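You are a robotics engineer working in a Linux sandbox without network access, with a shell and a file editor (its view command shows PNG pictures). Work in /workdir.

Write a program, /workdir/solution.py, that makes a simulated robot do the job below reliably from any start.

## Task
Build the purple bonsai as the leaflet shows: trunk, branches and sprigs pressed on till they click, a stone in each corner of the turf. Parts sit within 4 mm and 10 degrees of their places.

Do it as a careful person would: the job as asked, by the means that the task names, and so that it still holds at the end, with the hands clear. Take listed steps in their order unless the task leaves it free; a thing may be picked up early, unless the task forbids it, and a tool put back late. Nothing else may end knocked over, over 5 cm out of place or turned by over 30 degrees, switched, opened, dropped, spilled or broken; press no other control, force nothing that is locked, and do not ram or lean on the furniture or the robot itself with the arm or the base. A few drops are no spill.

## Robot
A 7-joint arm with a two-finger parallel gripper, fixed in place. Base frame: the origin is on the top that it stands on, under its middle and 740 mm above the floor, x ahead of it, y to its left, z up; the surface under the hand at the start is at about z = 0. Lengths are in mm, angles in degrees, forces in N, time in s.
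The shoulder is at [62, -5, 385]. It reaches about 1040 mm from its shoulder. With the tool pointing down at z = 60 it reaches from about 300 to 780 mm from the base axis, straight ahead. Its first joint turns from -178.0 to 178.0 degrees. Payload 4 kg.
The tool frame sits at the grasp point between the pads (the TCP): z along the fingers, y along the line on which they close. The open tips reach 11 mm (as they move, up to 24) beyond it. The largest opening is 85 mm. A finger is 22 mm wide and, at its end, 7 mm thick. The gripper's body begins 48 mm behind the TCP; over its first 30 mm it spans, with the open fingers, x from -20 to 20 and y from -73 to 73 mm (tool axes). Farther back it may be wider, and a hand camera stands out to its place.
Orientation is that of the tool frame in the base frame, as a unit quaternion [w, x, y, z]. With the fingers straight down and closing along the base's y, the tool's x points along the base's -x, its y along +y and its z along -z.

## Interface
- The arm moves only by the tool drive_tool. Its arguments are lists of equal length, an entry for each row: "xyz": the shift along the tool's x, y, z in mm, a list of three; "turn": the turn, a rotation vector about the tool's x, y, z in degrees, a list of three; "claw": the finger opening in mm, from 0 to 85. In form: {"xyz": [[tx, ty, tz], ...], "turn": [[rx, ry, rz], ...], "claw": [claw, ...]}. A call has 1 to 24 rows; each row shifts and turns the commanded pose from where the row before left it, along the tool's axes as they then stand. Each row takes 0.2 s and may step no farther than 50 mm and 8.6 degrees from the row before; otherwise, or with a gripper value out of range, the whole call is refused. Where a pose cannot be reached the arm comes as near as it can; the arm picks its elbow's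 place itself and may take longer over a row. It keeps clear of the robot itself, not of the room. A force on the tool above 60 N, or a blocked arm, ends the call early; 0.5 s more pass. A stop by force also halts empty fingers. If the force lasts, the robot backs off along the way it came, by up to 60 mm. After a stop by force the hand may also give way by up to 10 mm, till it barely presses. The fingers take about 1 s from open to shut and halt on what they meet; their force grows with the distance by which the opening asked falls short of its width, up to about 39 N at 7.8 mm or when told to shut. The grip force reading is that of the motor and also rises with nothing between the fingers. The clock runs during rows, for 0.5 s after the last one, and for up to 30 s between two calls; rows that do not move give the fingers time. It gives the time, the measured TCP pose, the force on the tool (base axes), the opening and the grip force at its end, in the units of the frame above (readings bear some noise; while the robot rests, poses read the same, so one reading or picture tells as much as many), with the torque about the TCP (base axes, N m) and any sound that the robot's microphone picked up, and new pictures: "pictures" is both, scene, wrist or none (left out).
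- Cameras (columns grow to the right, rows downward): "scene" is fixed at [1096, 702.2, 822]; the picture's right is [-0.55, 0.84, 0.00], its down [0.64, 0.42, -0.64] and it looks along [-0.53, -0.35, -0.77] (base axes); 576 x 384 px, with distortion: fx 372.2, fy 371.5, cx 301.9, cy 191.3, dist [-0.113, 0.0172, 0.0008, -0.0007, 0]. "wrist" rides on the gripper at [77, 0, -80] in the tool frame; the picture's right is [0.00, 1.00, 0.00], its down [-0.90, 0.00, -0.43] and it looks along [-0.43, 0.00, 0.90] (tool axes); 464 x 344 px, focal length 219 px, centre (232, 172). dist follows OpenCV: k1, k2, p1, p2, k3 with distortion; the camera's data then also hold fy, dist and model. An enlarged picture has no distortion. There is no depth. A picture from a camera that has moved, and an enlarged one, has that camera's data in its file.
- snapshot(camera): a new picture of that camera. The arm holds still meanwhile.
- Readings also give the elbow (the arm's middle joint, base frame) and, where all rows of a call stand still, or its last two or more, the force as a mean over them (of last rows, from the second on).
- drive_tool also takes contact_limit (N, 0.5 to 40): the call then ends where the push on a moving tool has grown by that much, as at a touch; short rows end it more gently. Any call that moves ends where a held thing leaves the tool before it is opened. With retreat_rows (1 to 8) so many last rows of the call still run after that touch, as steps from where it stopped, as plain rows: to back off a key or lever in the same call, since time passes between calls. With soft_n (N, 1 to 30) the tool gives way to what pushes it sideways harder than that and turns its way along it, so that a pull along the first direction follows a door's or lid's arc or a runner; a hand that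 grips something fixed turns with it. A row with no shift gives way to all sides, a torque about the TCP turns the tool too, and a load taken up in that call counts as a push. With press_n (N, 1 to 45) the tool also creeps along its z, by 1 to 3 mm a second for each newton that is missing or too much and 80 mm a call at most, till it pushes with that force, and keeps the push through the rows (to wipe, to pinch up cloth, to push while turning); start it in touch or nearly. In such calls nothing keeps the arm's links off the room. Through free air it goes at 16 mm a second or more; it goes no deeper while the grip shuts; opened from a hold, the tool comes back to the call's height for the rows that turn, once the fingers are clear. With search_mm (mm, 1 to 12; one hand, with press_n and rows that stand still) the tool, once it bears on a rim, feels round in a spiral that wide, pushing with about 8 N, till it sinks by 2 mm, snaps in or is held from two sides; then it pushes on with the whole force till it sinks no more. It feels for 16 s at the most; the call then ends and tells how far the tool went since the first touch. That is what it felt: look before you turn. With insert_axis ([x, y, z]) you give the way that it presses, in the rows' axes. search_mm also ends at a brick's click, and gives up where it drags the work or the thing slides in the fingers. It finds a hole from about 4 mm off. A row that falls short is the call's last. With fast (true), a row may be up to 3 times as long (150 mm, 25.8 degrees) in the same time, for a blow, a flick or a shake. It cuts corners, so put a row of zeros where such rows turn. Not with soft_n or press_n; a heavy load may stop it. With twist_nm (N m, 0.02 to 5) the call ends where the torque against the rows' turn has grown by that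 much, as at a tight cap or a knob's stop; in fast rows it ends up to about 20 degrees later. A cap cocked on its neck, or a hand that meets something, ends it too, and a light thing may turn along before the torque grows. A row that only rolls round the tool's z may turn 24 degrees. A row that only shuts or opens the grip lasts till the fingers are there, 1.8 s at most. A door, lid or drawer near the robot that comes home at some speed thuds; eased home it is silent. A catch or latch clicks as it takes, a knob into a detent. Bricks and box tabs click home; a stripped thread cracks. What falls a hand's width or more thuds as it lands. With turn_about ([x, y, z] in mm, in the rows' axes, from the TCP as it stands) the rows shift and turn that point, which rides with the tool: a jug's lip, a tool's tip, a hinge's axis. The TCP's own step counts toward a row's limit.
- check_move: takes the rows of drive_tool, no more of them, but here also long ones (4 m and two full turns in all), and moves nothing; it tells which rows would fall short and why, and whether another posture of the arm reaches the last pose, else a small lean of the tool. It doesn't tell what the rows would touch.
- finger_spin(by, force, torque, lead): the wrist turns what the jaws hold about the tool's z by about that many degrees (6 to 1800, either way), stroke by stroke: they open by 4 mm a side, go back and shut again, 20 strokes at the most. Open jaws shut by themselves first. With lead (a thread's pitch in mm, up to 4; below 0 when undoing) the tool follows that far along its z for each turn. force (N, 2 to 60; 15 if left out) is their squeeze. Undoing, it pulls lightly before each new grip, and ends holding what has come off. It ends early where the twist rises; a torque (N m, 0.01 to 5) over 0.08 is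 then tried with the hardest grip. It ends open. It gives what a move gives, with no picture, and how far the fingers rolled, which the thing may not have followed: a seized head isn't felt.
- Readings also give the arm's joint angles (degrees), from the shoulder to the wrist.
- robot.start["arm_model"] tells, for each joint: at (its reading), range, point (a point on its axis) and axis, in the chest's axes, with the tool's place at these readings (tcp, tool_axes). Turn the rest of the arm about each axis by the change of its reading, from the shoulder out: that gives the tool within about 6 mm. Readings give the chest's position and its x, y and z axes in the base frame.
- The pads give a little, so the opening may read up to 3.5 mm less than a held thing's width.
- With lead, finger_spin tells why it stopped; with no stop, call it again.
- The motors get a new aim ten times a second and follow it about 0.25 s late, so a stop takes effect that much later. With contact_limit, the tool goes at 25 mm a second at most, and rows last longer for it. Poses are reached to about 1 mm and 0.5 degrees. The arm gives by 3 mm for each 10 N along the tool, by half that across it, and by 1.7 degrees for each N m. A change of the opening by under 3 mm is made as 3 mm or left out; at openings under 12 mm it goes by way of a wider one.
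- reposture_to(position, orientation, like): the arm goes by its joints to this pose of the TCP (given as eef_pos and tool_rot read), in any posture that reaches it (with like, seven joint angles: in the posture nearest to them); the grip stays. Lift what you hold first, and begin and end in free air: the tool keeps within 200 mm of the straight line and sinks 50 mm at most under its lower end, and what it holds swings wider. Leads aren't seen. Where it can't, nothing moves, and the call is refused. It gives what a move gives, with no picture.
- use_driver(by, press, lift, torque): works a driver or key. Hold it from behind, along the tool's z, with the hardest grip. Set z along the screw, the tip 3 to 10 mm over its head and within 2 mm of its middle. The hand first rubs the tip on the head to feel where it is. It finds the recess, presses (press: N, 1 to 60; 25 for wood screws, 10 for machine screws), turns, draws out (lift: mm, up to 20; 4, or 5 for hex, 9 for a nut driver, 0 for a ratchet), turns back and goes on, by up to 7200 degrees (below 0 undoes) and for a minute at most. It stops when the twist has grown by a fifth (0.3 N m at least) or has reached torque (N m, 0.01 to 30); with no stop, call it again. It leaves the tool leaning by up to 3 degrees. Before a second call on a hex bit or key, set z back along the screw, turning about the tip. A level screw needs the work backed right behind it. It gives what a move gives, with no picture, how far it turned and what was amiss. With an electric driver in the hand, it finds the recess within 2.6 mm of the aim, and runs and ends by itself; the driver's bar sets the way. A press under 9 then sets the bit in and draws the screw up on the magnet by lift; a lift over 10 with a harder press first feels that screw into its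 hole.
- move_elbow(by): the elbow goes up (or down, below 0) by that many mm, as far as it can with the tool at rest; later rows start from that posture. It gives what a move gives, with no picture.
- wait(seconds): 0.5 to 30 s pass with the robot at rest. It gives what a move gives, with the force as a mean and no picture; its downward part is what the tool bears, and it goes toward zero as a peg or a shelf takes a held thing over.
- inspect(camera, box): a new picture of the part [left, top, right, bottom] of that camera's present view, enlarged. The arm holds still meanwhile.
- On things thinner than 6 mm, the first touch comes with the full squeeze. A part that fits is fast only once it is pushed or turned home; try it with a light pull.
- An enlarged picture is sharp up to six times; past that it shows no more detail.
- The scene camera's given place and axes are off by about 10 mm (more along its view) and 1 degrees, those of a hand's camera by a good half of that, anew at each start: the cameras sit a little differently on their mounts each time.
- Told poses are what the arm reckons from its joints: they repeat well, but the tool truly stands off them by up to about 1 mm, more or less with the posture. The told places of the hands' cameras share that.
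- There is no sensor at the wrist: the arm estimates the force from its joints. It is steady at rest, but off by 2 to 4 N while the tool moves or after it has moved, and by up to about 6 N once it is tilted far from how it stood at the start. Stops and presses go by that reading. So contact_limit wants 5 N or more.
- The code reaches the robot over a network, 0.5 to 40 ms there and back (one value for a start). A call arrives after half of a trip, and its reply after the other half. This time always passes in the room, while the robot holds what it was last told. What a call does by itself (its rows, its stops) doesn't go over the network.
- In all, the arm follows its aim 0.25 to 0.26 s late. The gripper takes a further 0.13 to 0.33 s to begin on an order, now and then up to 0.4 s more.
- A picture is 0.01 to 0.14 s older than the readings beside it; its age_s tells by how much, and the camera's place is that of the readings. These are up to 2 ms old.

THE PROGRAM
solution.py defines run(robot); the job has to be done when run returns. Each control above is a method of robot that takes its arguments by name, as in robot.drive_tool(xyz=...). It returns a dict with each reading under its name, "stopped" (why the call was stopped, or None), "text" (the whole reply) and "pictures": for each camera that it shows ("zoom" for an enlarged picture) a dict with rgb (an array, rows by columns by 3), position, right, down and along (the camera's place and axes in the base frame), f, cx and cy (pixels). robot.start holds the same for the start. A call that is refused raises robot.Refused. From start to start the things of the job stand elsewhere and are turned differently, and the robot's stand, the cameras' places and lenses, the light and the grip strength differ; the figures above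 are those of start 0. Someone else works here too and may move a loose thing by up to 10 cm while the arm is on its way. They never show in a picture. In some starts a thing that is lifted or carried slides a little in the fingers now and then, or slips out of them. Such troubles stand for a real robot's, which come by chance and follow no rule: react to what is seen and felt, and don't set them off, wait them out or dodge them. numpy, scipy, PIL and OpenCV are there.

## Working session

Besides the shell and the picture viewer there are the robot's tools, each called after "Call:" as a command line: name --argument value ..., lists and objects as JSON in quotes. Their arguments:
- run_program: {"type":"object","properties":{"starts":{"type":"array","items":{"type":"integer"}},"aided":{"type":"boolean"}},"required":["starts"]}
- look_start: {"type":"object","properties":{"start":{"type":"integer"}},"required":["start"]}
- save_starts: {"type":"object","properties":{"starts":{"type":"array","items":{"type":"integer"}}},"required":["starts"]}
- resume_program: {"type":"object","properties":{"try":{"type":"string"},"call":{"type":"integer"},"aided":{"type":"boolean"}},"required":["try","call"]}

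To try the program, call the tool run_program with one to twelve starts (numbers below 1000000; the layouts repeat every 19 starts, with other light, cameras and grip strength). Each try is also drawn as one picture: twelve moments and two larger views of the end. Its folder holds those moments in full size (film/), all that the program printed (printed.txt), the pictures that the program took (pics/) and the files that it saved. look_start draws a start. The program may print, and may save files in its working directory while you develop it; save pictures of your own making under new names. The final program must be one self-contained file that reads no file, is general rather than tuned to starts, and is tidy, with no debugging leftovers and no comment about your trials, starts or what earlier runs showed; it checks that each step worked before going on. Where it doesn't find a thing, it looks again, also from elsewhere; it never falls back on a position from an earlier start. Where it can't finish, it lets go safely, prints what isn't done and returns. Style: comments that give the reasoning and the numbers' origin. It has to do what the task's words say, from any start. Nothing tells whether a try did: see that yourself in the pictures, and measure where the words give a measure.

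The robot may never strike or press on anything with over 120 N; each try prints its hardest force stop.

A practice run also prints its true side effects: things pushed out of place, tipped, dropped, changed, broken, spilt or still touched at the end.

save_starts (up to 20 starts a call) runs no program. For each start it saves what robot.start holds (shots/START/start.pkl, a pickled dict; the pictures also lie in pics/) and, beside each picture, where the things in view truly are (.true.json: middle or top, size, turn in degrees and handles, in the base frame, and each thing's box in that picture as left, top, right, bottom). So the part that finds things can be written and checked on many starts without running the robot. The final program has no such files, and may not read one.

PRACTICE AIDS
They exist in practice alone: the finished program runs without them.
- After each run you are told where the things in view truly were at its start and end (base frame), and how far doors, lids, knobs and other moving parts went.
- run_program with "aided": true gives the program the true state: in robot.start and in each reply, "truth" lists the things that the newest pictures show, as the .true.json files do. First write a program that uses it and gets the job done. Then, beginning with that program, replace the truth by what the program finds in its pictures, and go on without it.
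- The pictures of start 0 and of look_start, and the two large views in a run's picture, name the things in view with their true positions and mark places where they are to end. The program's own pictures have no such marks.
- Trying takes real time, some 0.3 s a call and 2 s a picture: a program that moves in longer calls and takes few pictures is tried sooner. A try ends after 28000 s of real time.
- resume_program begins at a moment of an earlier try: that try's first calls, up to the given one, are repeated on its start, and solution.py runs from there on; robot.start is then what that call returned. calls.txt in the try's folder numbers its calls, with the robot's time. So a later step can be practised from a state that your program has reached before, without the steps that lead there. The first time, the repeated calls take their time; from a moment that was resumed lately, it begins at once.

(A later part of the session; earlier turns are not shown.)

```bash
cd /workdir && cat src/80_bench.py
```

```text
# ---------------------------------------------------------------- the work bench: what is where, and moving over it

BLACK_KINDS = (TRUNK, *BRANCHES.values())
KIT = {SPRIG: 10, STONE: 4, **dict.fromkeys(BLACK_KINDS, 1)}  # how many of each kind the leaflet calls for
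LEAFLET = Shape([("white", sheet((-210.4, 210.4), (5, 306)))])
STAND_SCREEN = screen_of([block((-97, 123), (-135, 220), (50, 104)), drum(60, 0, 100, 440, 55, count=8),
                          drum(-55, 175, 100, 600, 35, count=8)])
FAR_REACHES = (20, 15, 10, 6, 4, 3, 2, 1.2, 0.8, 0.6)  # for fits that start from an uncalibrated camera
POT = np.vstack([rounded(117, 72, 14, RIM + 1), rounded(117, 72, 14, 56), rounded(102, 57, 14, 0)])


class Bench:
    def __init__(self, robot):
        self.arm = Arm(robot)
        self.kin = self.arm.kin
        self.planter = self.table = self.leaflet = self.held = None
        self.boards, self.loose = [], []
        self.built = []  # the steps that are done
        self.surveyed, self.counted = False, {}  # how many of each kind the last survey found, loose or built
        self.stock_in_doubt = self.planter_in_doubt = False

    def tree(self):
        return [Part(step.kind, self.planter.pose @ step.seat) for step in self.built]

    def count(self, kind):
        return sum(thing.kind is kind for thing in self.loose + self.built)

    def obstacles(self, without=None):
        """Till all things are found, the lowest 130 mm over the table count as taken, and the leaflet as larger."""
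        doubt = 3 if self.surveyed else 35
        tent = np.vstack([sheet((-212 - doubt, 212 + doubt), (0, 308 + doubt)) - doubt * EY, block((-212, 212), (0, 260), [0])])
        rims = [chain_balls([(*a, 3), (*b, 3)], 8) for a, b in ((tent[0], tent[1]), (tent[1], tent[3]), (tent[3], tent[2]))]
        walls = [[0, -1, 0, TABLE_DEPTH - 45], [-1, 0, 0, TABLE_HALF + 250]]  # the bamboo wall's rails; the side wall
        things = [thing for thing in (self.planter, *self.boards, *self.loose, *self.tree()) if thing is not without]
        blocks = [np.float32([[0, 0, 1, 0 if self.surveyed else -130]]), faces(apply(self.leaflet, tent)), *STAND_BLOCKS,
                  *(np.float32([wall] @ inv(self.table)) for wall in walls),
                  *(faces(apply(thing.pose, thing.kind.core)) for thing in things if thing.kind.core is not None)]
        balls = np.vstack([STAND_BALLS, placed_balls(self.leaflet, np.vstack(rims))] + [thing.balls for thing in things])
        if without is not None and without.on_peg:  # the peg inside it is in nobody's way
            balls = balls[norm(balls[:, :3] - apply(without.pose, [0, 0, 6])) > 13]
        return Obstacles(blocks, balls)

    def to_edge(self, points):
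        """How far points are inside the table's edges."""
        x, y, _ = np.moveaxis(apply(inv(self.table), points), -1, 0)
        return np.minimum(TABLE_HALF - np.abs(x), np.minimum(y, TABLE_DEPTH - y))

    def in_planter(self, points, margin=0):
        return np.all(np.abs(apply(inv(self.planter.pose), points)[..., :2]) - margin < [110, 65], -1)

    def travel(self, postures, tools, costs, obstacles):
        """To the cheapest of these tool poses that there is a way to, in about its posture. Returns its number, or
        None. What is carried keeps off the table's edges if it can, in case it should slip."""
        load = self.held.balls if self.held else None
        for wary in (True, False) if self.held else (False,):
            left = costs.copy()
            for _ in range(min(np.isfinite(costs).sum(), 6)):
                k = np.argmin(left)
                q, miss = self.kin.refine(tools[k], postures[k])
                ends = np.array([self.arm.tool[:3, 3], tools[k, :3, 3]])

                def allowed(places):
                    near_an_end = self.to_edge(ends) - 25 + 0.15 * norm((places[:, None] - ends)[..., :2])
                    return self.to_edge(places) > np.minimum(120, near_an_end.min(1))

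                route = miss < 2 and find_route(self.kin, obstacles, self.arm.joints, q, round(self.arm.opening), load,
                                                allowed if wary else None)
                log("route", route and len(route), "miss %.1f" % miss, q.round(), wary)  # DEV
                if route:
                    with suppress(NoWay):  # the robot keeps clear of itself by rules of its own
                        self.arm.follow(route)
                        return k
                # Postures like this one will hardly do better, and near ones are the easiest to get to.
                left += 1.5 * short_of(np.abs(postures - q) @ JOINT_WEIGHT, 150) + np.abs(postures - self.arm.joints) @ JOINT_WEIGHT / 300
                left[k] = np.inf

    def vantage(self, target, distance, unlike=(), elevations=(88, 70, 55), rolled=False, steep=False):
        """Shows the hand camera a target, from a side (or with a roll) unlike that of earlier views. The target is
        put 12 degrees above the picture's middle, away from the fingers."""
        obstacles = self.obstacles()
        sides = np.vstack([heading(np.arange(0, 360, 30.0 if e < 85 else 360), e) for e in elevations])
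        sight = target + sides[:, None] * np.arange(55, distance, 12)[:, None]
        hidden = short_of(np.minimum(obstacles.ball_gap(sight, 0), obstacles.block_gap(sight)), 20) if self.surveyed else 0 * sides[:, 0]
        axes = frame_zy(-sides, EY)[:, None] @ axis_turns(UP, np.arange(0, 360, 30.0)) @ rot([-12, 0, 0])
        cameras = pose((target + distance * sides)[:, None], axes).reshape(-1, 4, 4)
        tools = cameras @ inv(self.arm.mount)
        cost, q = best_postures(self.kin, obstacles, [tools], self.arm.joints)
        cost += np.repeat(6 * hidden + 3 * steep * norm(sides[:, :2]), axes.shape[1])
        cost += np.where(obstacles.hand_gap(tools, round(self.arm.opening)) > 25, 0, np.inf)
        for view in unlike:
            cost += 5 * short_of(angle_between(cameras[:, :3, 3] - target, view.pose[:3, 3] - target), 42)
            cost += 3 * rolled * short_of(angle_between(cameras[:, :3, 0], view.pose[:3, 0]), 80)
        if self.travel(q, tools, cost, obstacles) is None:
            if distance > 450:
                raise Trouble("no place to look from")
            self.vantage(target, distance + 90, unlike, elevations, rolled, steep)

    def look_round(self, target, distance, radius, count, elevations=(88, 70, 55), from_above=False):
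        views = []
        for _ in range(count):
            self.vantage(target, distance, views, elevations, steep=from_above and not views)
            views.append(self.arm.look(target, radius).behind([self.held] if self.held else []))
        return views

    def find_room(self, view):
        planter = self.planter.pose if self.planter else find_planter([view])
        leaflet = None if planter is None else find_leaflet([view], planter)
        if leaflet is not None:
            self.planter = self.planter or Part(PLANTER, planter, play=(15, 15, 0.5, 0.05, 0.05, 5))
            self.leaflet, self.table = leaflet, find_table([view], leaflet)
        return leaflet is not None

    def table_pixels(self, view):
        """What a view shows of the table and the boards round the planter, as the camera gave it."""
        places, inside = self.places(self.planter.pose[:3, 3], 300)
        places = places[~inside & (self.screened([view])[0].probe("open", places) > 0.99)]
        return sample(view.raw, view.project(places)[0])

    def calibrate(self):
        """Finds the planter, and with it how the two cameras really sit. Returns the views."""
        arm = self.arm
        arm.glide(shifted(arm.aim, max(420 - arm.aim[2, 3], 20) * UP))  # the leaflet is 270 mm high
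        if not self.find_room(arm.scene) and not self.find_room(arm.look(camera="scene")):
            raise Trouble("the planter and the leaflet are not to be seen")
        DEV["tag"] = "cal"  # DEV
        views = []
        for distance in (400, 300, 260, 330, 260, 400):
            middle = apply(self.planter.pose, [0, 0, 60])
            self.vantage(middle, distance, views, rolled=True)
            if not views:
                arm.gains = dict(wrist=colour_gains(self.table_pixels(arm.look())), scene=colour_gains(self.table_pixels(arm.scene)))
                log("gains", arm.gains["wrist"] * 100, arm.gains["scene"] * 100)  # DEV
            views.append(arm.look(middle, 130 if distance < 400 else 220))
            if len(views) in (1, 3) and (found := find_planter(views)) is not None:
                self.planter.pose = found
        rough = self.planter.pose
        for shift in block((0, -8, 8), (0, -8, 8), [0]):  # a fit may get caught on a wrong edge of the rim
            self.planter.pose = rough
            arm.mount = fit([self.planter], views, 2 * FAR_REACHES, shifted(NOMINAL_MOUNT, shift))
            if self.planter.match > 0.5:
                break
        ends = self.planter.pose @ level_poses([0, 0, 0], 180)
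        self.planter.pose = ends[probe_score(ends, DISC_PROBES, views).argmax()]
        arm.mount = fit([self.planter], views, mount=arm.mount)
        log("planter", self.planter.pose[:3, 3], azimuth_of(self.planter.pose[:3, 0]), "match", self.planter.match, probe_score(ends, DISC_PROBES, views), "mount", arm.mount[:3, 3])  # DEV
        if self.planter.match < 0.5:
            raise Trouble("the planter could not be measured")
        return views

    def screened(self, views, pot=True):
        """The views, knowing what stands in the way of the loose parts."""
        screens = [STAND_SCREEN, screen_of([sheet((-215, 215), (0, 312))], self.leaflet)]
        screens += bool(pot) * [screen_of([POT], self.planter.pose)]
        return [view.behind(screens + self.tree()) for view in views]

    def assembly(self, play, pivot=(0, 0, 0)):
        """The planter and all that is on it, as one body. Stones lie less exactly, so they only hide things. A pin
        can still be made out through the outer leaves of a crown."""
        solids, limbs = [(COLOURS[colour], corners) for colour, corners in PLANTER.shape.solids], []
        for step in self.built:
            shape = sprig_shape(bush=0.75) if step.kind is SPRIG else step.kind.shape
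            if step.kind is SPRIG:  # it covers its pin
                solids = [solid for solid in solids if solid[0] != "green" or norm(solid[1].mean(0) - step.seat[:3, 3]) > 15]
            solids += [("hidden" if step.kind is STONE else COLOURS[colour], apply(step.seat, corners))
                       for colour, corners in shape.solids]
            limbs += [placed_balls(step.seat, limb) for limb in shape.limbs]
        return Body(Shape(solids, limbs), self.planter.pose, play, pivot=pivot)

    def follow_planter(self, views):
        """Finds the planter again, where it was or elsewhere."""
        found = find_planter(views)
        starts = [self.planter.pose, *([] if found is None else found @ level_poses([0, 0, 0], 180))]
        bodies = []
        for start in starts:
            if angle_between(start[:3, 0], self.planter.pose[:3, 0]) < 90:
                bodies.append(self.assembly((8, 8, 0.3, 0.05, 0.05, 4)))
                bodies[-1].pose = start
                fit(bodies[-1:], views, (12, 8, 5, 3, 2, 1.2, 0.8))
        log("follow planter", [(b.pose[:3, 3], b.match) for b in bodies])  # DEV
        best = max(bodies, key=lambda body: body.match)
        if best.match > 0.3:
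            self.planter.pose = best.pose

    def watch_planter(self):
        """Someone may have moved the planter, or the hand may have dragged it. The scene camera tells."""
        DEV["tag"] = "watch"  # DEV
        middle, body = apply(self.planter.pose, [0, 0, 100]), self.assembly((4, 4, 0.3, 0.05, 0.05, 2))
        view = self.arm.look(middle, 170, "scene")
        fit([body], [view], (7, 5, 3, 2, 1.2, 0.8))
        log("watch", (body.pose - self.planter.pose)[:3, 3], "%.1f" % gap(body.pose, self.planter.pose)[1], "match %.2f" % body.match, body.seen)  # DEV
        shift, turn = gap(body.pose, self.planter.pose)
        if body.seen > 40 and (body.match < 0.3 or shift > 4 or turn > 2):
            self.follow_planter([self.arm.look(middle, 300, "scene")])
            self.planter_in_doubt = True
        elif body.seen > 100 and body.match > 0.45 and shift > 1.5:
            self.planter.pose = body.pose
        if self.planter_in_doubt:
            self.follow_planter(self.look_round(apply(self.planter.pose, [0, 0, 100]), 330, 160, 2))
            self.planter_in_doubt = False
            self.tune_scene()

    def tune_scene(self):
        """For when the hand camera has just seen the planter. The tree shows the scene camera's own error better than
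        the flat rim did, which leaves it up to 10 mm off at the height of the pins."""
        DEV["tag"] = "tune"  # DEV
        body, view = self.assembly(None), self.arm.look(apply(self.planter.pose, [0, 0, 100]), 170, "scene")
        view.play = SCENE_DOUBT
        for _ in range(2):
            fit([body], [view], (12, 10, 8, 6, 5, 4, 3, 2, 1.2, 0.8))
            view.pose = view.fitted
        log("tune scene", (view.pose - self.arm.scene.pose)[:3, 3], "match %.2f" % body.match, body.seen)  # DEV
        if body.match > 0.45 and body.seen > 100:
            self.arm.scene.pose = view.pose

    def survey(self, views=()):
        """Looks over both halves of the table with both cameras, and finds everything anew. Given the views of the
        calibration, it refines that: from far off, a roll of the hand camera on its mount shows better."""
        arm, halves, wide, close = self.arm, [], [], []
        for x in (330, -370):
            DEV["tag"] = "near" if x > 0 else "far"  # DEV
            halves.append(self.look_round(apply(self.table, [x, 240, 20]), 420, 400, 3))
            DEV["tag"] = "scene"  # DEV
            close.append(arm.look(apply(self.planter.pose, [0, 0, 60]), 150, "scene"))
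            wide.append(arm.look(apply(self.table, [-x, 240, 20]), 300, "scene"))  # the half that the arm is not over
        near, far = halves
        if views:
            before = arm.mount  # DEV
            arm.mount = fit([self.planter], [*views, *near, *far], FAR_REACHES, arm.mount)
            log("mount refit", (arm.mount - before)[:3, 3], rotvec(before[:3, :3].T @ arm.mount[:3, :3]), "match %.2f" % self.planter.match)  # DEV
        for view in close:
            if not arm.scene_is_calibrated and (found := calibrate_scene(view, self.planter.pose)) is not None:
                arm.scene.pose, arm.scene_is_calibrated = found, True
                self.find_room(arm.scene)
        if arm.scene_is_calibrated:
            for half, view in zip((far, near), wide):
                view.pose = arm.scene.pose
                half.append(view)
        if self.counted:
            self.follow_planter([*near, *far])
        leaflet = Body(LEAFLET, self.leaflet, (10, 10, 0.1, 0.1, 0.1, 2))
        fit([leaflet], [view.behind([screen_of([POT], self.planter.pose)]) for view in [*views, *near, *far]], (15, 10, 6, 4, 3, 2))
        log("leaflet match", leaflet.match, (leaflet.pose - self.leaflet)[:3, 3])  # DEV
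        self.leaflet, self.surveyed = leaflet.pose, True
        places = block(np.arange(100, 550, 20), np.arange(100, 450, 20), [0])  # each board is on its own half of the table
        boards = [find_board(kind, self.screened(some), apply(self.table, places * [side, 1, 1]))
                  for kind, some, side in zip(BOARDS, (near, far), (1, -1))]
        self.boards, self.loose = [board for board in boards if board], []
        self.take_stock([*views, *near, *far], apply(self.table, [0, 300, 0]), 800, KIT)
        missing = [kind for kind in (SPRIG, *BLACK_KINDS) if self.count(kind) < KIT[kind]]
        if missing and any(step.kind is TRUNK for step in self.built):
            self.search_tree([kind for kind in missing if kind is not SPRIG])
        self.stock_in_doubt, self.counted = False, {kind: min(self.count(kind), KIT[kind]) for kind in KIT}

    def search_tree(self, branches):
        """A sprig or one of these branches that has dropped may be caught between the twigs."""
        DEV["tag"] = "tree"  # DEV
        views = self.look_round(apply(self.planter.pose, [0, 0, 170]), 330, 170, 3, (55, 42, 30))
        places = apply(self.planter.pose, block(np.arange(-150, 130, 7), np.arange(-80, 140, 7), np.arange(TURF + 33, 260, 33)))
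        views = [view.behind(self.loose) for view in self.screened(views, pot=False)]
        self.loose += [part for part in find_sprigs(views, places)
                       if not any(norm(part.middle - other.middle) < 25 for other in self.tree())]
        black = [part for level in (TURF + 45, TURF + 90) if branches
                 for part in find_black_parts(branches, views, level, lambda points: self.in_planter(points, 60))]
        self.loose += share_out([part for part in black if part.match > 0.45 and not any(overlap(part, other) for other in self.tree())])
        log("tree", [(p.kind.name[:5], *p.middle.round().astype(int).tolist()) for p in self.loose if p.middle[2] > 100])  # DEV

    def places(self, middle, radius):
        """A fine grid of points on the table, the boards and the turf, and which of them are in the planter."""
        places = around(middle * [1, 1, 0], radius, 7)
        on_leaflet, in_planter = apply(inv(self.leaflet), places), np.abs(apply(inv(self.planter.pose), places))
        inside = np.all(in_planter < [100, 55, 9], 1)
        free = inside | np.any(in_planter > [112, 67, 9], 1)
        free &= (self.to_edge(places) > -12) & (norm(places - middle * [1, 1, 0]) < radius)
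        free &= (np.abs(on_leaflet[:, 0]) > 212) | (on_leaflet[:, 1] < -5)
        for board in self.boards:
            places[np.all(np.abs(apply(inv(board.pose), places)) <= board.kind.core[-1], 1), 2] = BOARD_TOP
        places[inside, 2] = TURF
        return places[free], inside[free]

    def is_phantom(self, part):
        """The rim's corners and the steel peg look like stones, but no stone's middle gets within 10 mm of them."""
        place = apply(inv(self.planter.pose), part.middle)[:2]
        clear = np.all(np.abs(place) < [95, 51]) and norm(place - TRUNK_SEAT[:2, 3]) > 17
        return part.kind is STONE and self.in_planter(part.middle) and not clear

    def take_stock(self, views, middle, radius, kinds):
        """Finds the loose parts of these kinds round a point. They replace those that were thought to be there."""
        places, inside = self.places(middle, radius)
        outer, inner = self.screened(views), self.screened(views, pot=False)
        found, turf_too = [], bool(self.counted and inside.any())  # it is bare at first
        for kind, finder in ((SPRIG, find_sprigs), (STONE, find_stones)):
            if kind in kinds:
                found += finder(outer, places[~inside]) + (finder(inner, places[inside]) if turf_too else [])
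        elsewhere = self.built + [part for part in self.loose if norm((part.middle - middle)[:2]) > radius + 60]
        black = []
        for some, level in [(outer, 0), (inner, TURF)][:1 + turf_too]:
            settled = elsewhere + [part for part in share_out(black) if part.match > 0.5]
            wanted = [kind for kind in BLACK_KINDS if kind in kinds and all(part.kind is not kind for part in settled)]
            black += find_black_parts(wanted, some, level, lambda p: (self.to_edge(p) > 0) & (norm((p - middle)[:, :2]) < radius + 60)
                                      & (self.in_planter(p, 40) | (level == 0))) if wanted else []
        found, black = ([part for part in parts if not any(overlap(part, other) for other in self.tree())] for parts in (found, black))
        found = [part for part in found if not self.is_phantom(part)] + share_out(black)

        def outdated(old):
            in_sight = sum(view.probe("open", ring(old.middle, 12, 6)).min() > 0.5 for view in outer) >= 2
            return (any(new.kind is old.kind and (old.kind in BLACK_KINDS or new.is_at(old)) for new in found)
                    or old.kind in kinds and in_sight and norm((old.middle - middle)[:2]) < radius - 25)

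        self.loose = [old for old in self.loose if not outdated(old)] + found
        for part in found:
            part.views = inner if part.middle[2] > TURF else outer
        log("stock", [(p.kind.name[:5], *p.middle.round().astype(int).tolist(), round(float(angle_between(p.pose[:3, 2], UP)))) for p in found], len(self.loose))  # DEV
        return found
```

```bash
cd /workdir && cat src/60_arm.py src/50_plan.py
```

```text
# ---------------------------------------------------------------- driving the arm

GIVE = 0.33  # mm for each N: the least that arm, pads and part give together, so making way by this never overshoots


class Arm:
    """The robot's controls, with what has to be remembered between calls."""

    def __init__(self, robot):
        self.robot, self.reading = robot, robot.start
        self.kin = Kinematics(robot.start)
        self.aim = self.tool  # rows count from the commanded pose, not from the measured one
        self.claw = 85.0
        self.mount = NOMINAL_MOUNT
        scene, self.wrist = (robot.start["pictures"][camera] for camera in ("scene", "wrist"))
        self.gains = dict(scene=colour_gains(scene["rgb"].reshape(-1, 3)), wrist=np.ones(3))  # table and wall are both of wood
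        self.scene = View(dict(scene, gains=self.gains["scene"]), robot_body(self.kin, self.joints, self.opening), self.tool)
        self.settled, self.scene_is_calibrated = True, False
        self.clicks = 0  # how many snaps the microphone has heard

    @property
    def tool(self):
        w, x, y, z = self.reading["tool_rot"]
        return pose(self.reading["eef_pos"], Rotation.from_quat([x, y, z, w]).as_matrix())

    @property
    def joints(self):
        return np.array(self.reading["joint angles"], float)

    @property
    def opening(self):
        return float(self.reading["grip_width"])

    @property
    def force(self):
        return np.array(self.reading["ft_force"], float)

    def call(self, control, **arguments):
        try:
            self.reading = getattr(self.robot, control)(**arguments)
        except self.robot.Refused as refusal:
            raise NoWay(f"{control} was refused: {refusal}") from None
        self.settled = False
        DEV["cpu"] = time.process_time()  # DEV
        self.listen(self.reading)
        log(control, {k: v for k, v in arguments.items() if k not in ("xyz", "turn", "claw", "like", "orientation", "position")}, "->", brief(self.reading))  # DEV
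        return self.reading["stopped"]

    def listen(self, reply):
        heard = [line for line in reply["text"].splitlines() if line.startswith("heard")]
        self.clicks += sum(line.count("snap") + line.count("click") for line in heard)

    def drive(self, poses, **options):
        """Rows through these poses. Returns why the call was stopped, or None."""
        steps = inv(np.array([self.aim, *poses[:-1]])) @ np.array(poses)
        stopped = self.call("drive_tool", xyz=steps[:, :3, 3].tolist(), turn=rotvec(steps[:, :3, :3]).tolist(),
                            claw=[self.claw] * len(poses), **options)
        self.aim = self.tool if stopped or "press_n" in options or gap(self.tool, poses[-1])[0] > 6 else poses[-1]
        return stopped

    def line(self, target, step=25.0, **options):
        """Straight to a pose, ending with a still row in which the arm catches up."""
        distance, angle = gap(self.aim, target)
        count = int(np.clip(np.ceil(max(distance / step, angle / 6)), 1, 23))
        return self.drive([between(self.aim, target, k / count) for k in range(1, count + 1)] + [target], **options)

    def glide(self, target, step=25.0):
        """A straight move that should meet nothing."""
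        stopped = self.line(target, step)
        if stopped or gap(self.tool, target)[0] > 6:
            raise Blocked(f"a straight move fell short ({stopped})")
        self.settled = True

    def push(self, force, aside=0.0):
        """Pushes straight down."""
        self.drive([shifted(self.aim, aside)] * 4, press_n=force, insert_axis=(-self.aim[2, :3]).tolist())

    def press(self, forces, clicks, floor):
        """Presses harder and harder till a new click is heard, or till the tool is so low that the fingers must be
        sliding (which it returns), and takes the load off again. Under load the arm does not give straight: a third
        of a push goes sideways and would cock the part, so it makes way for that."""
        before, given = self.force, np.zeros(3)
        for force in forces:
            if self.clicks == clicks and self.tool[2, 3] > floor:
                aside = GIVE * (self.force - before) * [1, 1, 0]
                self.push(force, aside)
                given += aside
                log("pressed", force, "%.1f" % (self.tool[2, 3] - floor), given)  # DEV
        sunk = self.tool[2, 3] <= floor
        for _ in range(4):
            if self.force[2] > 6:
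                self.drive([shifted(self.aim, GIVE * self.force[2] * UP - 0.6 * given)] * 2)
                self.aim, given = self.tool, 0.4 * given
        return sunk

    def grip(self, opening):
        opening = float(np.clip(opening, 0, 85))
        if opening != self.claw:
            self.claw = opening
            self.drive([self.aim])

    def rest(self):
        if not self.settled:
            self.call("wait", seconds=0.5)
            self.settled = True

    def follow(self, route):
        """Goes through postures in short hops. On a long one the robot may choose a way of its own, which takes no
        account of the room."""
        for goal in route:
            start = self.joints
            hops = int(max(np.abs(goal - start) @ JOINT_WEIGHT / 70, np.abs(goal - start).max() / 45)) + 1
            for share in np.arange(1, hops + 1) / hops:
                self.hop(start + share * (goal - start))
        if gap(self.tool, self.aim)[0] > 10:
            self.aim = self.tool
            raise Blocked("the arm did not arrive")

    def hop(self, q, splits=2):
        target = self.kin.forward(q)
        x, y, z, w = Rotation.from_matrix(target[:3, :3]).as_quat().tolist()
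        t0, q0 = self.reading["t"] + time.process_time() - DEV.get("cpu", 0), self.joints  # DEV
        try:
            stopped = self.call("reposture_to", position=target[:3, 3].tolist(), orientation=[w, x, y, z], like=q.tolist())
        except NoWay:  # as a rule, only because the wrist passes through its straight posture
            log("   REFUSED hop", q0, q)  # DEV
            if splits == 0:
                raise
            self.hop((self.joints + q) / 2, splits - 1)
            return self.hop(q, splits - 1)
        log("   dq", (self.joints - q).round(), "dt %.1f" % (self.reading["t"] - t0), q0.round(), q.round())  # DEV
        self.aim = target
        if stopped or gap(self.tool, target)[0] > 40:  # stretched out, it ends up to 20 mm off with nothing in its way
            self.aim = self.tool
            raise Blocked(f"the arm was stopped on its way ({stopped or 'it met something'})")

    def camera(self):
        """The hand camera as it stands, without a new picture."""
        return View(self.wrist, hand_body(self.opening), self.tool, self.mount)

    def look(self, at=None, radius=None, camera="wrist"):
        """A new picture: the whole view, or enlarged to show a ball of this radius round a point."""
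        self.rest()
        whole = self.camera() if camera == "wrist" else self.scene
        if at is None or not whole.shows(at):
            reply = self.robot.snapshot(camera=camera)
        else:
            middle, depth = whole.project(at)
            share = np.clip(2 * radius * whole.focal[1] / depth / whole.size[1], 1 / 6, 1)
            corner = np.clip(middle - share * whole.size / 2, 0, (1 - share) * whole.size)
            reply = self.robot.inspect(camera=camera, box=[*corner.tolist(), *(corner + share * whole.size).tolist()])
        self.listen(reply)
        self.reading = dict(self.reading, t=reply.get("t", self.reading["t"])); DEV["cpu"] = time.process_time()  # DEV
        picture = dict(reply["pictures"].get("zoom") or reply["pictures"][camera], gains=self.gains[camera])
        DEV["truth"] = reply.get("truth")  # DEV
        if camera == "wrist":
            view = View(picture, hand_body(self.opening), self.tool, self.mount)
        else:
            view = View(picture, robot_body(self.kin, self.joints, self.opening), self.tool)
            view.pose = self.scene.pose
        keep(view, picture, self)  # DEV
        return view


# ---------------------------------------------------------------- keeping clear and planning

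class Trouble(Exception):
    """A step did not work as planned."""


class NoWay(Trouble):
    """There is no way to a place, or the robot would not go it."""


class Blocked(Trouble):
    """A move that was thought to be free did not get to its end."""


def faces(corners):
    """The planes (outward normal, offset) of a convex block."""
    return np.unique(ConvexHull(corners).equations.round(4), axis=0).astype(np.float32)


# The robot's own stand, measured in pictures: the plate, the foot under it, the pole and the arm's column.
STAND_BLOCKS = [faces(block((-97, 123), (-135, 220), (50, 104))), faces(drum(0, 0, -10, 60, 115, count=8)),
                faces(drum(-55, 175, 100, 1500, 45, count=8))]
STAND_BALLS = loop_balls([(-89, -127, 96), (115, -127, 96), (115, 212, 96), (-89, 212, 96)], 8, 16)
POLE_HEADING = 123  # seen from the shoulder; the arm cannot swing past it, nor need it go as far the other way
COLUMN = faces(drum(60, 0, 100, 440, 62, count=8))


class Obstacles:
    """What the robot has to keep clear of: convex blocks and balls. Gaps are told up to FAR."""

    FAR = 40.0

    def __init__(self, blocks, balls):
        self.blocks, self.balls = blocks, balls
        self.tree = cKDTree(self.balls[:, :3])

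    def block_gap(self, points, radii=0.0, blocks=None):
        """The least gap of each group of balls (groups x balls x 3) to the blocks."""
        points = points.astype(np.float32)
        gaps = np.full(len(points), self.FAR)
        middle = points.mean(1)
        size = norm(points - middle[:, None]).max(1) + np.max(radii)
        for planes in blocks or self.blocks + [COLUMN]:
            near = (middle @ planes[:, :3].T + planes[:, 3]).max(1) < size + self.FAR
            outside = np.full(points[near].shape[:2], -np.inf, np.float32)
            for plane in planes:
                np.maximum(outside, points[near] @ plane[:3] + plane[3], outside)
            gaps[near] = np.minimum(gaps[near], (outside - radii).min(1))
        return gaps

    def ball_gap(self, points, radii):
        distance, nearest = self.tree.query(points, 3, distance_upper_bound=self.FAR + np.max(radii) + 10)
        return np.minimum(((distance - np.r_[self.balls[:, 3], 0][nearest]).min(-1) - radii).min(1), self.FAR)

    def hand_gap(self, tools, opening, most=FAR):
        near = self.balls[cKDTree(tools[:, :3, 3] - 110 * tools[:, :3, 2]).query(self.balls[:, :3])[0] < 170 + most]
        return np.minimum(self.block_gap(apply(tools, hand_corners(opening))), gap_to_balls(tools, opening, near, most=most))

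    def load_gap(self, tools, load):
        points = apply(tools, load[:, :3])
        return np.minimum(self.block_gap(points, load[:, 3]), self.ball_gap(points, load[:, 3]))

    def arm_gap(self, kin, q):
        """The links, about 95 mm thick, as rows of balls."""
        tools, points, _ = kin.chain(q)
        shoulder, elbow, wrist, flange = points[:, 1], points[:, 3], points[:, 5], tools[:, :3, 3] - 255 * tools[:, :3, 2]
        upper = shoulder[:, None] + np.linspace(0.4, 1, 5)[:, None] * (elbow - shoulder)[:, None]
        fore = np.concatenate([elbow[:, None] + np.linspace(0.15, 1, 6)[:, None] * (wrist - elbow)[:, None], flange[:, None]], 1)
        return np.minimum.reduce([self.block_gap(upper, 55, self.blocks), self.block_gap(fore, 52), self.ball_gap(fore, 52)])


JOINT_WEIGHT = np.array([1.0, 1.0, 0.6, 0.8, 0.5, 0.6, 0.25])  # about how far each joint swings the hand
SWIVELS = (0, -25, 25, -55, 55, -80)  # the last one reaches round the pole


def short_of(value, wish):
    """0 where a value is as good as wished, rising to 1 as it falls to nothing."""
    return np.clip(1 - value / wish, 0, None)


def best_postures(kin, obstacles, stations, near):
    """For tool poses that follow each other on short straight ways (stations x ways x 4 x 4): the cost of each way
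    (inf where the arm cannot go it) and the best posture at its first station."""
    q = np.stack([kin.postures(station, SWIVELS) for station in stations])
    slack = kin.slack(q).min(0)
    fine = (slack > 3) & (np.abs(q - q[0]).max((0, 3)) < 50) & (np.abs(q[0, ..., 0]) < POLE_HEADING)
    cost = np.full(fine.shape, np.inf)
    if fine.any():
        ways = q[:, fine]
        gap_left = np.min([obstacles.arm_gap(kin, postures) for postures in ways[:2]], 0)
        # A straight wrist or elbow makes small moves of the tool into large ones of the joints.
        bent = short_of(np.abs(ways[..., 5]).min(0), 25) + short_of(ways[..., 3].min(0), 25)
        cost[fine] = np.where(gap_left > 4, 2 * short_of(slack[fine], 15) + 2 * short_of(gap_left, 30) + 2 * bent
                              + np.abs(ways[0] - near) @ JOINT_WEIGHT / 300, np.inf)
    cost += np.tile(np.abs(SWIVELS), 2) / 120
    best = cost.argmin(1)
    rows = np.arange(len(best))
    return cost[rows, best], np.nan_to_num(q[0, rows, best])


BACK_OFF, LIFT = 70.0, 40.0  # the open hand comes and goes along its fingers; the full hand goes up and down


def way_back(tools, upward=False, share=1.0):
    """From a sprig on its pin the open hand rises as it came down, which takes less reach."""
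    return shifted(tools, share * (LIFT + 12) * UP) if upward else tools @ pose([0, 0, -share * BACK_OFF])


def rate_grips(kin, obstacles, tools, widths, spare, near, least=1.2, way=UP, upward=False):
    """The cost of taking or leaving a thing with the hand at each of these poses, and the postures there."""
    clear = np.full(len(tools), 8.0)
    for width in np.unique(widths):
        for back, up, opening in ([(0, 0, width)] + [(share, 0, width + spare) for share in (0, 0.3, 0.65, 1)]
                                  + [(0, u, width) for u in (15, LIFT)]):
            rows = np.nonzero((widths == width) & (clear > least))[0]
            moved = shifted(way_back(tools[rows], upward, back), up * way)
            over_table = apply(moved, hand_corners(opening))[..., 2].min(1, initial=99) > least
            clear[rows[~over_table]] = least
            if over_table.any():
                rows = rows[over_table]
                astray = 0.04 * norm((moved[over_table] - tools[rows])[:, :3, 3])  # the farther from the part, the less is known
                clear[rows] = np.minimum(clear[rows], obstacles.hand_gap(moved[over_table], opening, 8) - astray)
    cost, q = np.full(len(tools), np.inf), np.zeros((len(tools), 7))
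    rows = clear > least
    if rows.any():
        at = tools[rows]
        cost[rows], q[rows] = best_postures(kin, obstacles, [at, way_back(at, upward), shifted(at, LIFT * way)], near)
    return cost + 4 * short_of(clear, 7) ** 2, q


def loose_grips(kin, obstacles, part, count=1500):
    """Random pinches on a part's holds, among those that the arm can reach and that keep the hand off the table.
    Near the end of its reach few will do, and only fingers that point away from the shoulder."""
    way = part.middle - kin.shoulder
    far = np.clip((norm(way) - 800) / 200, 0, 1)
    random, kind, many = np.random.default_rng(part.failures), part.kind, int((20 + 50 * far) * count)
    holds = kind.holds[random.integers(len(kind.holds), size=many)]
    widths = 2 * holds[:, 3]
    fingers = heading(azimuth_of(way) + random.uniform(-1, 1, many) * (180 - 135 * far),
                      -np.degrees(np.arcsin(random.uniform(0.15, 1, many))))
    axes = frame_zy(fingers, np.cross(UP, fingers) + 1e-6) @ axis_turns(UP, random.normal(0, 25, many) + random.choice((0, 180), many))
    upright = fingers[:, 2] < -0.9
    axes[upright] = axes[upright] @ axis_turns(UP, random.uniform(0, 360, upright.sum()))
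    depth = random.uniform(3.5, 10, many)  # of the pad past the hold's middle
    offsets = np.column_stack([random.uniform(-5, 5, many), 0 * depth, depth - tip_depth(widths)])
    tools = pose(apply(part.pose, holds[:, :3]), axes) @ pose(offsets)
    rows = np.nonzero((kin.slack(kin.postures(tools, (0, -40, 40))) > 3).any(1))[0][:4 * count]
    for width in np.unique(widths):
        some = rows[widths[rows] == width]
        rows = np.setdiff1d(rows, some[obstacles.block_gap(apply(tools[some], hand_corners(width + kind.spare))) < 1])
    rows = rows[:count]
    weight_arm = norm(holds[rows, :3] - kind.middle) / 60  # far from its middle a part hangs askew
    return kind.pinches(inv(part.pose) @ tools[rows], widths[rows], 1.5 + weight_arm + 3 * short_of(depth[rows], 7))


def waypoints(kin, start, goal):
    """Clouds of postures that may lead round what is in the way: raised ones near the direct way, then farther
    from it, and last with the upper arm upright, where the hand is over everything and can turn at will."""
    random = np.random.default_rng(0)
    for count, scatter in ((50, 10), (200, 30)):
        share = np.r_[np.zeros(count // 4), np.ones(count // 4), random.random(count // 2)]
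        cloud = start + share[:, None] * (goal - start)
        cloud += random.normal(0, scatter, cloud.shape) * (0.15 + 4 * share * (1 - share))[:, None]
        tools = kin.forward(cloud) @ pose(np.outer(random.uniform(0, 80, len(cloud)), -UP))
        raised = kin.refine(shifted(tools, np.outer(random.uniform(0, 10 * scatter + 130, len(cloud)), UP)), cloud, 4)[0]
        # With a straight wrist, only the shoulder lifts the hand calmly.
        cloud[:, 1] -= np.sign(cloud[:, 1]) * random.uniform(0, scatter + 15, len(cloud))
        yield np.vstack([raised, cloud[::2]])
    cloud = start + block((0, 0.5, 1), (0, 0.5, 1), [0])[:, [0, 2, 2, 2, 1, 1, 1]] * (goal - start)
    cloud[:, 1:4] = 0, 0, 80
    yield np.vstack([cloud, raised[:count // 2:5]])


def find_route(kin, obstacles, start, goal, opening, load=None, allowed=None):
    """Postures to go through, joint by joint, or None. Tries the shortest ways through a cloud of postures
    and checks only those. `allowed` says where the tool may be."""

    def gaps(q):
        tools = kin.forward(q)
        found = np.minimum(obstacles.hand_gap(tools, opening, 25), obstacles.arm_gap(kin, q))
        found = found if load is None else np.minimum(found, obstacles.load_gap(tools, load))
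        return (found if allowed is None else np.where(allowed(tools[:, :3, 3]), found, -1)), tools[:, :3, 3]

    end_gaps, ends = gaps(np.array([start, goal]))

    def free(q):
        """20 mm to spare, except near an end that is itself closer than that to something."""
        found, places = gaps(q)
        return found > np.minimum(20, (end_gaps - 1.5 + 0.12 * norm(places[:, None] - ends)).min(1))

    def way_is_free(a, b):
        steps = int(np.abs(b - a) @ JOINT_WEIGHT / 1.8) + 3
        return free(np.linspace(a, b, steps)).all()

    if way_is_free(start, goal):
        return [goal]
    for cloud in waypoints(kin, start, goal):
        nodes = np.vstack([start, goal, cloud[free(cloud) & (kin.slack(cloud) > 4)]])
        length = norm((nodes[:, None] - nodes) * JOINT_WEIGHT) + 12
        length[0, 1] = length[1, 0] = 0  # no link
        known = set()
        for _ in range(max(2 * len(cloud), 150)):
            before = dijkstra(length, indices=1, return_predecessors=True)[1]
            if before[0] < 0:
                break
            route = [0]
            while route[-1] != 1:
                route.append(before[route[-1]])
            for a, b in zip(route, route[1:]):
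                if (a, b) not in known and not way_is_free(nodes[a], nodes[b]):
                    length[a, b] = length[b, a] = 0
                    break
                known.add((a, b))
            else:
                return list(nodes[route[1:]])
    return None
```

```bash
cd /workdir && ls runs | tail -12; ls runs/053_start119 | head; sed -n 1005,1060p runs/053_start119/calls.txt | cut -c1-220; cat exp/x_show.py; cat tmp/cs.py
```

```text
049_start110
049_start111
049_start112
049_start113
050_start114
050_start115
050_start116
051_start116
052_start116
053_start117
053_start118
053_start119
calls.txt
film
film.png
pics
printed.txt
solution.py
1005 1579.6 s drive_tool
1006 1580.9 s drive_tool
1007 1581.9 s wait
1008 1583.1 s drive_tool
1009 1584.1 s drive_tool
1010 1586.1 s drive_tool
1011 1587.4 s drive_tool
1012 1588.4 s wait
1013 1589.6 s drive_tool
1014 1590.5 s drive_tool
1015 1592.8 s drive_tool
1016 1594.1 s drive_tool
1017 1595.4 s drive_tool
1018 1596.5 s wait
1019 1596.5 s inspect
1020 1596.6 s inspect
1021 1598.0 s drive_tool
1022 1599.3 s drive_tool
1023 1600.6 s drive_tool
1024 1602.0 s drive_tool
1025 1602.9 s drive_tool
1026 1604.4 s drive_tool
1027 1606.3 s drive_tool
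1028 1608.0 s drive_tool
1029 1609.0 s wait
1030 1610.0 s drive_tool
1031 1612.4 s reposture_to
1032 1616.0 s reposture_to
1033 1618.8 s reposture_to
1034 1621.6 s reposture_to
1035 1625.2 s drive_tool
1036 1626.2 s wait
1037 1627.5 s drive_tool
1038 1628.4 s reposture_to
1039 1631.0 s reposture_to
1040 1632.0 s wait
1041 1632.1 s inspect
1042 1634.9 s reposture_to
1043 1637.7 s reposture_to
1044 1640.4 s reposture_to
1045 1641.4 s wait
1046 1641.5 s inspect
1047 1643.2 s reposture_to
1048 1644.9 s reposture_to
1049 1646.6 s reposture_to
1050 1647.6 s wait
1051 1647.6 s inspect
1052 1651.6 s reposture_to
1053 1653.6 s reposture_to
1054 1655.6 s reposture_to
1055 1656.7 s wait
1056 1656.7 s inspect
1057 1659.0 s reposture_to
1058 1661.3 s reposture_to
1059 1663.5 s reposture_to
1060 1664.5 s wait
import numpy as np
def run(robot):
    r = robot.start
    print({k: (np.round(v, 2).tolist() if not isinstance(v, (str, dict, type(None))) else v) for k, v in r.items() if k not in ("pictures", "arm_model", "truth")})
    robot.snapshot(camera="wrist"); robot.snapshot(camera="scene")
import sys,glob,cv2,numpy as np,os
R=glob.glob('/workdir/runs/'+sys.argv[1]+'*')[0]
fs=sorted(glob.glob(R+'/pics/*.png'),key=lambda f:int(os.path.basename(f).split('_')[0]))
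calls=[l.split() for l in open(R+'/calls.txt') if l[0].isdigit()]
pc=[c for c in calls if c[3] in('inspect','snapshot')]
fs=[f for f in fs if not os.path.basename(f).startswith('000')]
assert len(fs)==len(pc),(len(fs),len(pc))
a=sys.argv[2:]
if a[0]=='t': sel=[k for k,c in enumerate(pc) if float(a[1])<=float(c[1])<=float(a[2])][::int(a[3]) if len(a)>3 else 1]
else: sel=[k for k,c in enumerate(pc) if c[0] in a]
W=int(os.environ.get('W',310)); H=W*3//4; cols=1560//W
tiles=[]
for k in sel:
    im=cv2.resize(cv2.imread(fs[k]),(W,H),interpolation=cv2.INTER_AREA); cv2.putText(im,f'{pc[k][0]} {float(pc[k][1]):.0f}s',(3,15),0,0.5,(0,255,255),2); tiles.append(im)
cols=min(cols,len(tiles))
while len(tiles)%cols: tiles.append(np.zeros((H,W,3),np.uint8))
cv2.imwrite('/workdir/tmp/a.png',np.vstack([np.hstack(tiles[i:i+cols]) for i in range(0,len(tiles),cols)])); print(len(sel))
```

```bash
cd /workdir && cat > exp/x_show2.py <<'EOF'
import numpy as np
def run(robot):
    r = robot.start
    print({k: (np.round(v, 2).tolist() if not isinstance(v, (str, dict, type(None))) else v) for k, v in r.items() if k in ("t","eef_pos","tool_rot","ft_force","grip_width","gripper_force","stopped")})
    print(r.get("text","")[:300])
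    robot.snapshot(camera="wrist"); robot.snapshot(camera="scene")
EOF
cp exp/x_show2.py solution.py
```

```text
(no output)
```

Call:
resume_program --try "053_start119" --call 1030

```text
start 119: the program ran to its end; ended at 1610 s after 2 calls; force stops 0; side effects: none; picture: runs/054_start119/film.png
truly, at the start (base frame, mm): tree planter middle [536.0, -228.0, 41.0], turned 119.0 degrees; marble stone middle [731.0, -210.0, 10.0], turned 103.0 degrees; marble stone middle [351.0, -240.0, 10.0], turned 115.0 degrees; marble stone middle [565.0, -43.0, 10.0], turned -154.0 degrees; marble stone middle [690.0, -164.0, 10.0], turned -90.0 degrees; wrapped trunk middle [822.0, -583.0, 35.0], turned -73.0 degrees; long branch middle [800.0, -441.0, 50.0], turned 121.0 degrees; short branch middle [940.0, -411.0, 33.0], turned -171.0 degrees; forked branch middle [636.0, -541.0, 20.0], turned 52.0 degrees; round sprig middle [524.0, 137.0, 21.0], turned 39.0 degrees; round sprig middle [384.0, 253.0, 21.0], turned -156.0 degrees; round sprig middle [396.0, 127.0, 35.0], turned 97.0 degrees; round sprig middle [633.0, 30.0, 21.0], turned -23.0 degrees; round sprig middle [442.0, -109.0, 21.0], turned -26.0 degrees; round sprig middle [515.0, 5.0, 21.0], turned 81.0 degrees; round sprig middle [686.0, -38.0, 21.0], turned 79.0 degrees
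truly, at the end (base frame, mm): tree planter middle [512.0, -175.0, 41.0], turned 124.0 degrees; marble stone middle [534.0, -262.0, 71.0], turned 101.0 degrees; marble stone middle [434.0, -137.0, 70.0], turned 111.0 degrees; marble stone middle [486.0, -107.0, 72.0], turned 69.0 degrees; marble stone middle [591.0, -224.0, 71.0], turned 99.0 degrees; wrapped trunk middle [503.0, -192.0, 153.0], turned 124.0 degrees; long branch middle [566.0, -256.0, 163.0], turned 124.0 degrees; short branch middle [472.0, -115.0, 182.0], turned 124.0 degrees; forked branch middle [456.0, -227.0, 203.0], turned 122.0 degrees; round sprig middle [424.0, -247.0, 240.0], turned -18.0 degrees; round sprig middle [595.0, -300.0, 201.0], turned 121.0 degrees; round sprig middle [479.0, -249.0, 255.0], turned 1.0 degrees; round sprig middle [442.0, -199.0, 259.0], turned 19.0 degrees; round sprig middle [600.0, -245.0, 213.0], turned -20.0 degrees; round sprig middle [500.0, -96.0, 231.0], turned -15.0 degrees; round sprig middle [540.0, -278.0, 219.0], turned 3.0 degrees
{'stopped': 'stopped in row 4: the held thing left the tool; the commanded pose is now the measured one', 't': 1610.0, 'eef_pos': [533.5, -139.5, 306.0], 'tool_rot': [0.41, 0.58, 0.39, -0.58], 'ft_force': [1.6, 3.2, 1.8], 'grip_width': 26.4, 'gripper_force': 0.1}
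t: 1610.0
eef_pos: [533.5, -139.5, 306.0]
tool_rot: [0.407, 0.584, 0.391, -0.583]
ft_force: [1.6, 3.2, 1.8]
moment: [0.12, -0.49, -0.13]
grip_width: 26.4
gripper_force: 0.1
joint angles: [26.0, 70.8, 24.7, 69.3, 47.4, 101.1, 44.7]
elbow: [419.9, 169.2, 521.1]
joints allow a turn about the tool's z o
```

```bash
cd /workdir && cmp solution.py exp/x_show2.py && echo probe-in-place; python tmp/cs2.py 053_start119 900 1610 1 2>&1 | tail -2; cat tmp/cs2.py
```

```text
probe-in-place
22
import sys,glob,cv2,numpy as np,os,json
R=glob.glob('/workdir/runs/'+sys.argv[1]+'*')[0]
fs=sorted(glob.glob(R+'/pics/*.png'),key=lambda f:int(os.path.basename(f).split('_')[0]))
calls=[l.split() for l in open(R+'/calls.txt') if l[0].isdigit()]
pc=[c for c in calls if c[3] in('inspect','snapshot')]
fs=[f for f in fs if not os.path.basename(f).startswith('000')]
J=[json.load(open(f[:-3]+'json')) for f in fs]
sc=json.load(open(R+'/pics/000_scene.json'))
key=[k for k in sc if 'pos' in k][0]
sel=[k for k,c in enumerate(pc) if float(sys.argv[2])<=float(c[1])<=float(sys.argv[3]) and np.allclose(J[k][key],sc[key],atol=1)]
sel=sel[::int(sys.argv[4])]
W=int(os.environ.get('W',256)); H=W*2//3; cols=1560//W; tiles=[]
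for k in sel:
    im=cv2.resize(cv2.imread(fs[k]),(W,H),interpolation=cv2.INTER_AREA); cv2.putText(im,f'{pc[k][0]} {float(pc[k][1]):.0f}s',(3,15),0,0.5,(0,255,255),2); tiles.append(im)
while len(tiles)%cols: tiles.append(np.zeros((H,W,3),np.uint8))
cv2.imwrite('/workdir/tmp/a.png',np.vstack([np.hstack(tiles[i:i+cols]) for i in range(0,len(tiles),cols)])); print(len(sel))
```

Call:
resume_program --try "053_start119" --call 1025

```text
start 119: the program ran to its end; ended at 1603 s after 2 calls; force stops 0; side effects: tree sprig7 is still touched; tree sprig6 is still touched; picture: runs/055_start119/film.png
truly, at the start (base frame, mm): tree planter middle [536.0, -228.0, 41.0], turned 119.0 degrees; marble stone middle [731.0, -210.0, 10.0], turned 103.0 degrees; marble stone middle [351.0, -240.0, 10.0], turned 115.0 degrees; marble stone middle [565.0, -43.0, 10.0], turned -154.0 degrees; marble stone middle [690.0, -164.0, 10.0], turned -90.0 degrees; wrapped trunk middle [822.0, -583.0, 35.0], turned -73.0 degrees; long branch middle [800.0, -441.0, 50.0], turned 121.0 degrees; short branch middle [940.0, -411.0, 33.0], turned -171.0 degrees; forked branch middle [636.0, -541.0, 20.0], turned 52.0 degrees; round sprig middle [524.0, 137.0, 21.0], turned 39.0 degrees; round sprig middle [384.0, 253.0, 21.0], turned -156.0 degrees; round sprig middle [396.0, 127.0, 35.0], turned 97.0 degrees; round sprig middle [633.0, 30.0, 21.0], turned -23.0 degrees; round sprig middle [442.0, -109.0, 21.0], turned -26.0 degrees; round sprig middle [515.0, 5.0, 21.0], turned 81.0 degrees; round sprig middle [686.0, -38.0, 21.0], turned 79.0 degrees
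truly, at the end (base frame, mm): tree planter middle [536.0, -228.0, 41.0], turned 119.0 degrees; marble stone middle [543.0, -308.0, 66.0], turned 118.0 degrees; marble stone middle [470.0, -180.0, 66.0], turned 115.0 degrees; marble stone middle [530.0, -147.0, 66.0], turned 116.0 degrees; marble stone middle [603.0, -276.0, 66.0], turned 120.0 degrees; wrapped trunk middle [526.0, -244.0, 153.0], turned 119.0 degrees; long branch middle [584.0, -314.0, 163.0], turned 119.0 degrees; short branch middle [502.0, -165.0, 182.0], turned 119.0 degrees; forked branch middle [476.0, -275.0, 203.0], turned 118.0 degrees; round sprig middle [442.0, -293.0, 240.0], turned -22.0 degrees; round sprig middle [609.0, -360.0, 201.0], turned 116.0 degrees; round sprig middle [497.0, -299.0, 255.0], turned -4.0 degrees; round sprig middle [465.0, -246.0, 259.0], turned 14.0 degrees; round sprig middle [618.0, -306.0, 213.0], turned -25.0 degrees; round sprig middle [480.0, -127.0, 217.0], turned 16.0 degrees; round sprig middle [532.0, -149.0, 230.0], turned -19.0 degrees
{'stopped': None, 't': 1602.9, 'eef_pos': [535.1, -140.9, 243.2], 'tool_rot': [-0.4, -0.58, -0.4, 0.59], 'ft_force': [0.4, 1.9, 5.2], 'grip_width': 43.5, 'gripper_force': 40.0}
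t: 1602.9
eef_pos: [535.1, -140.9, 243.2]
tool_rot: [-0.4, -0.58, -0.4, 0.586]
ft_force: [0.4, 1.9, 5.2]
moment: [-0.08, -0.2, -0.07]
grip_width: 43.5
gripper_force: 40.0
joint angles: [25.0, 77.6, 23.3, 65.8, 45.4, 100.0, 42.6]
elbow: [434.9, 168.2, 473.1]
joints allow a turn about the tool's z of:
```

```bash
cd /workdir && ls runs/055_start119/pics runs/054_start119/pics && python - <<'EOF'
import cv2,glob,numpy as np
rows=[]
for r in ('055','054'):
    fs=sorted(glob.glob(f'/workdir/runs/{r}_start119/pics/*.png'))[-2:]
    ims=[cv2.imread(f) for f in fs]
    out=[]
    for im in ims:
        if im.shape[1]==576: im=cv2.resize(im[40:260,100:400],(780,572),interpolation=cv2.INTER_CUBIC)
        else: im=cv2.resize(im,(772,572),interpolation=cv2.INTER_CUBIC)
        out.append(im)
    rows.append(np.hstack(out))
cv2.imwrite('/workdir/tmp/a.png',np.vstack(rows))
from scipy.spatial.transform import Rotation as R
print(R.from_quat([-0.58,-0.4,0.586,-0.4]).as_matrix().round(2))
EOF
```

```text
runs/054_start119/pics:
1096_wrist.json
1096_wrist.png
1097_scene.json
1097_scene.png

runs/055_start119/pics:
1091_wrist.json
1091_wrist.png
1092_scene.json
1092_scene.png
[[-0.01  0.93 -0.36]
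 [-0.   -0.36 -0.93]
 [-1.   -0.    0.01]]
```

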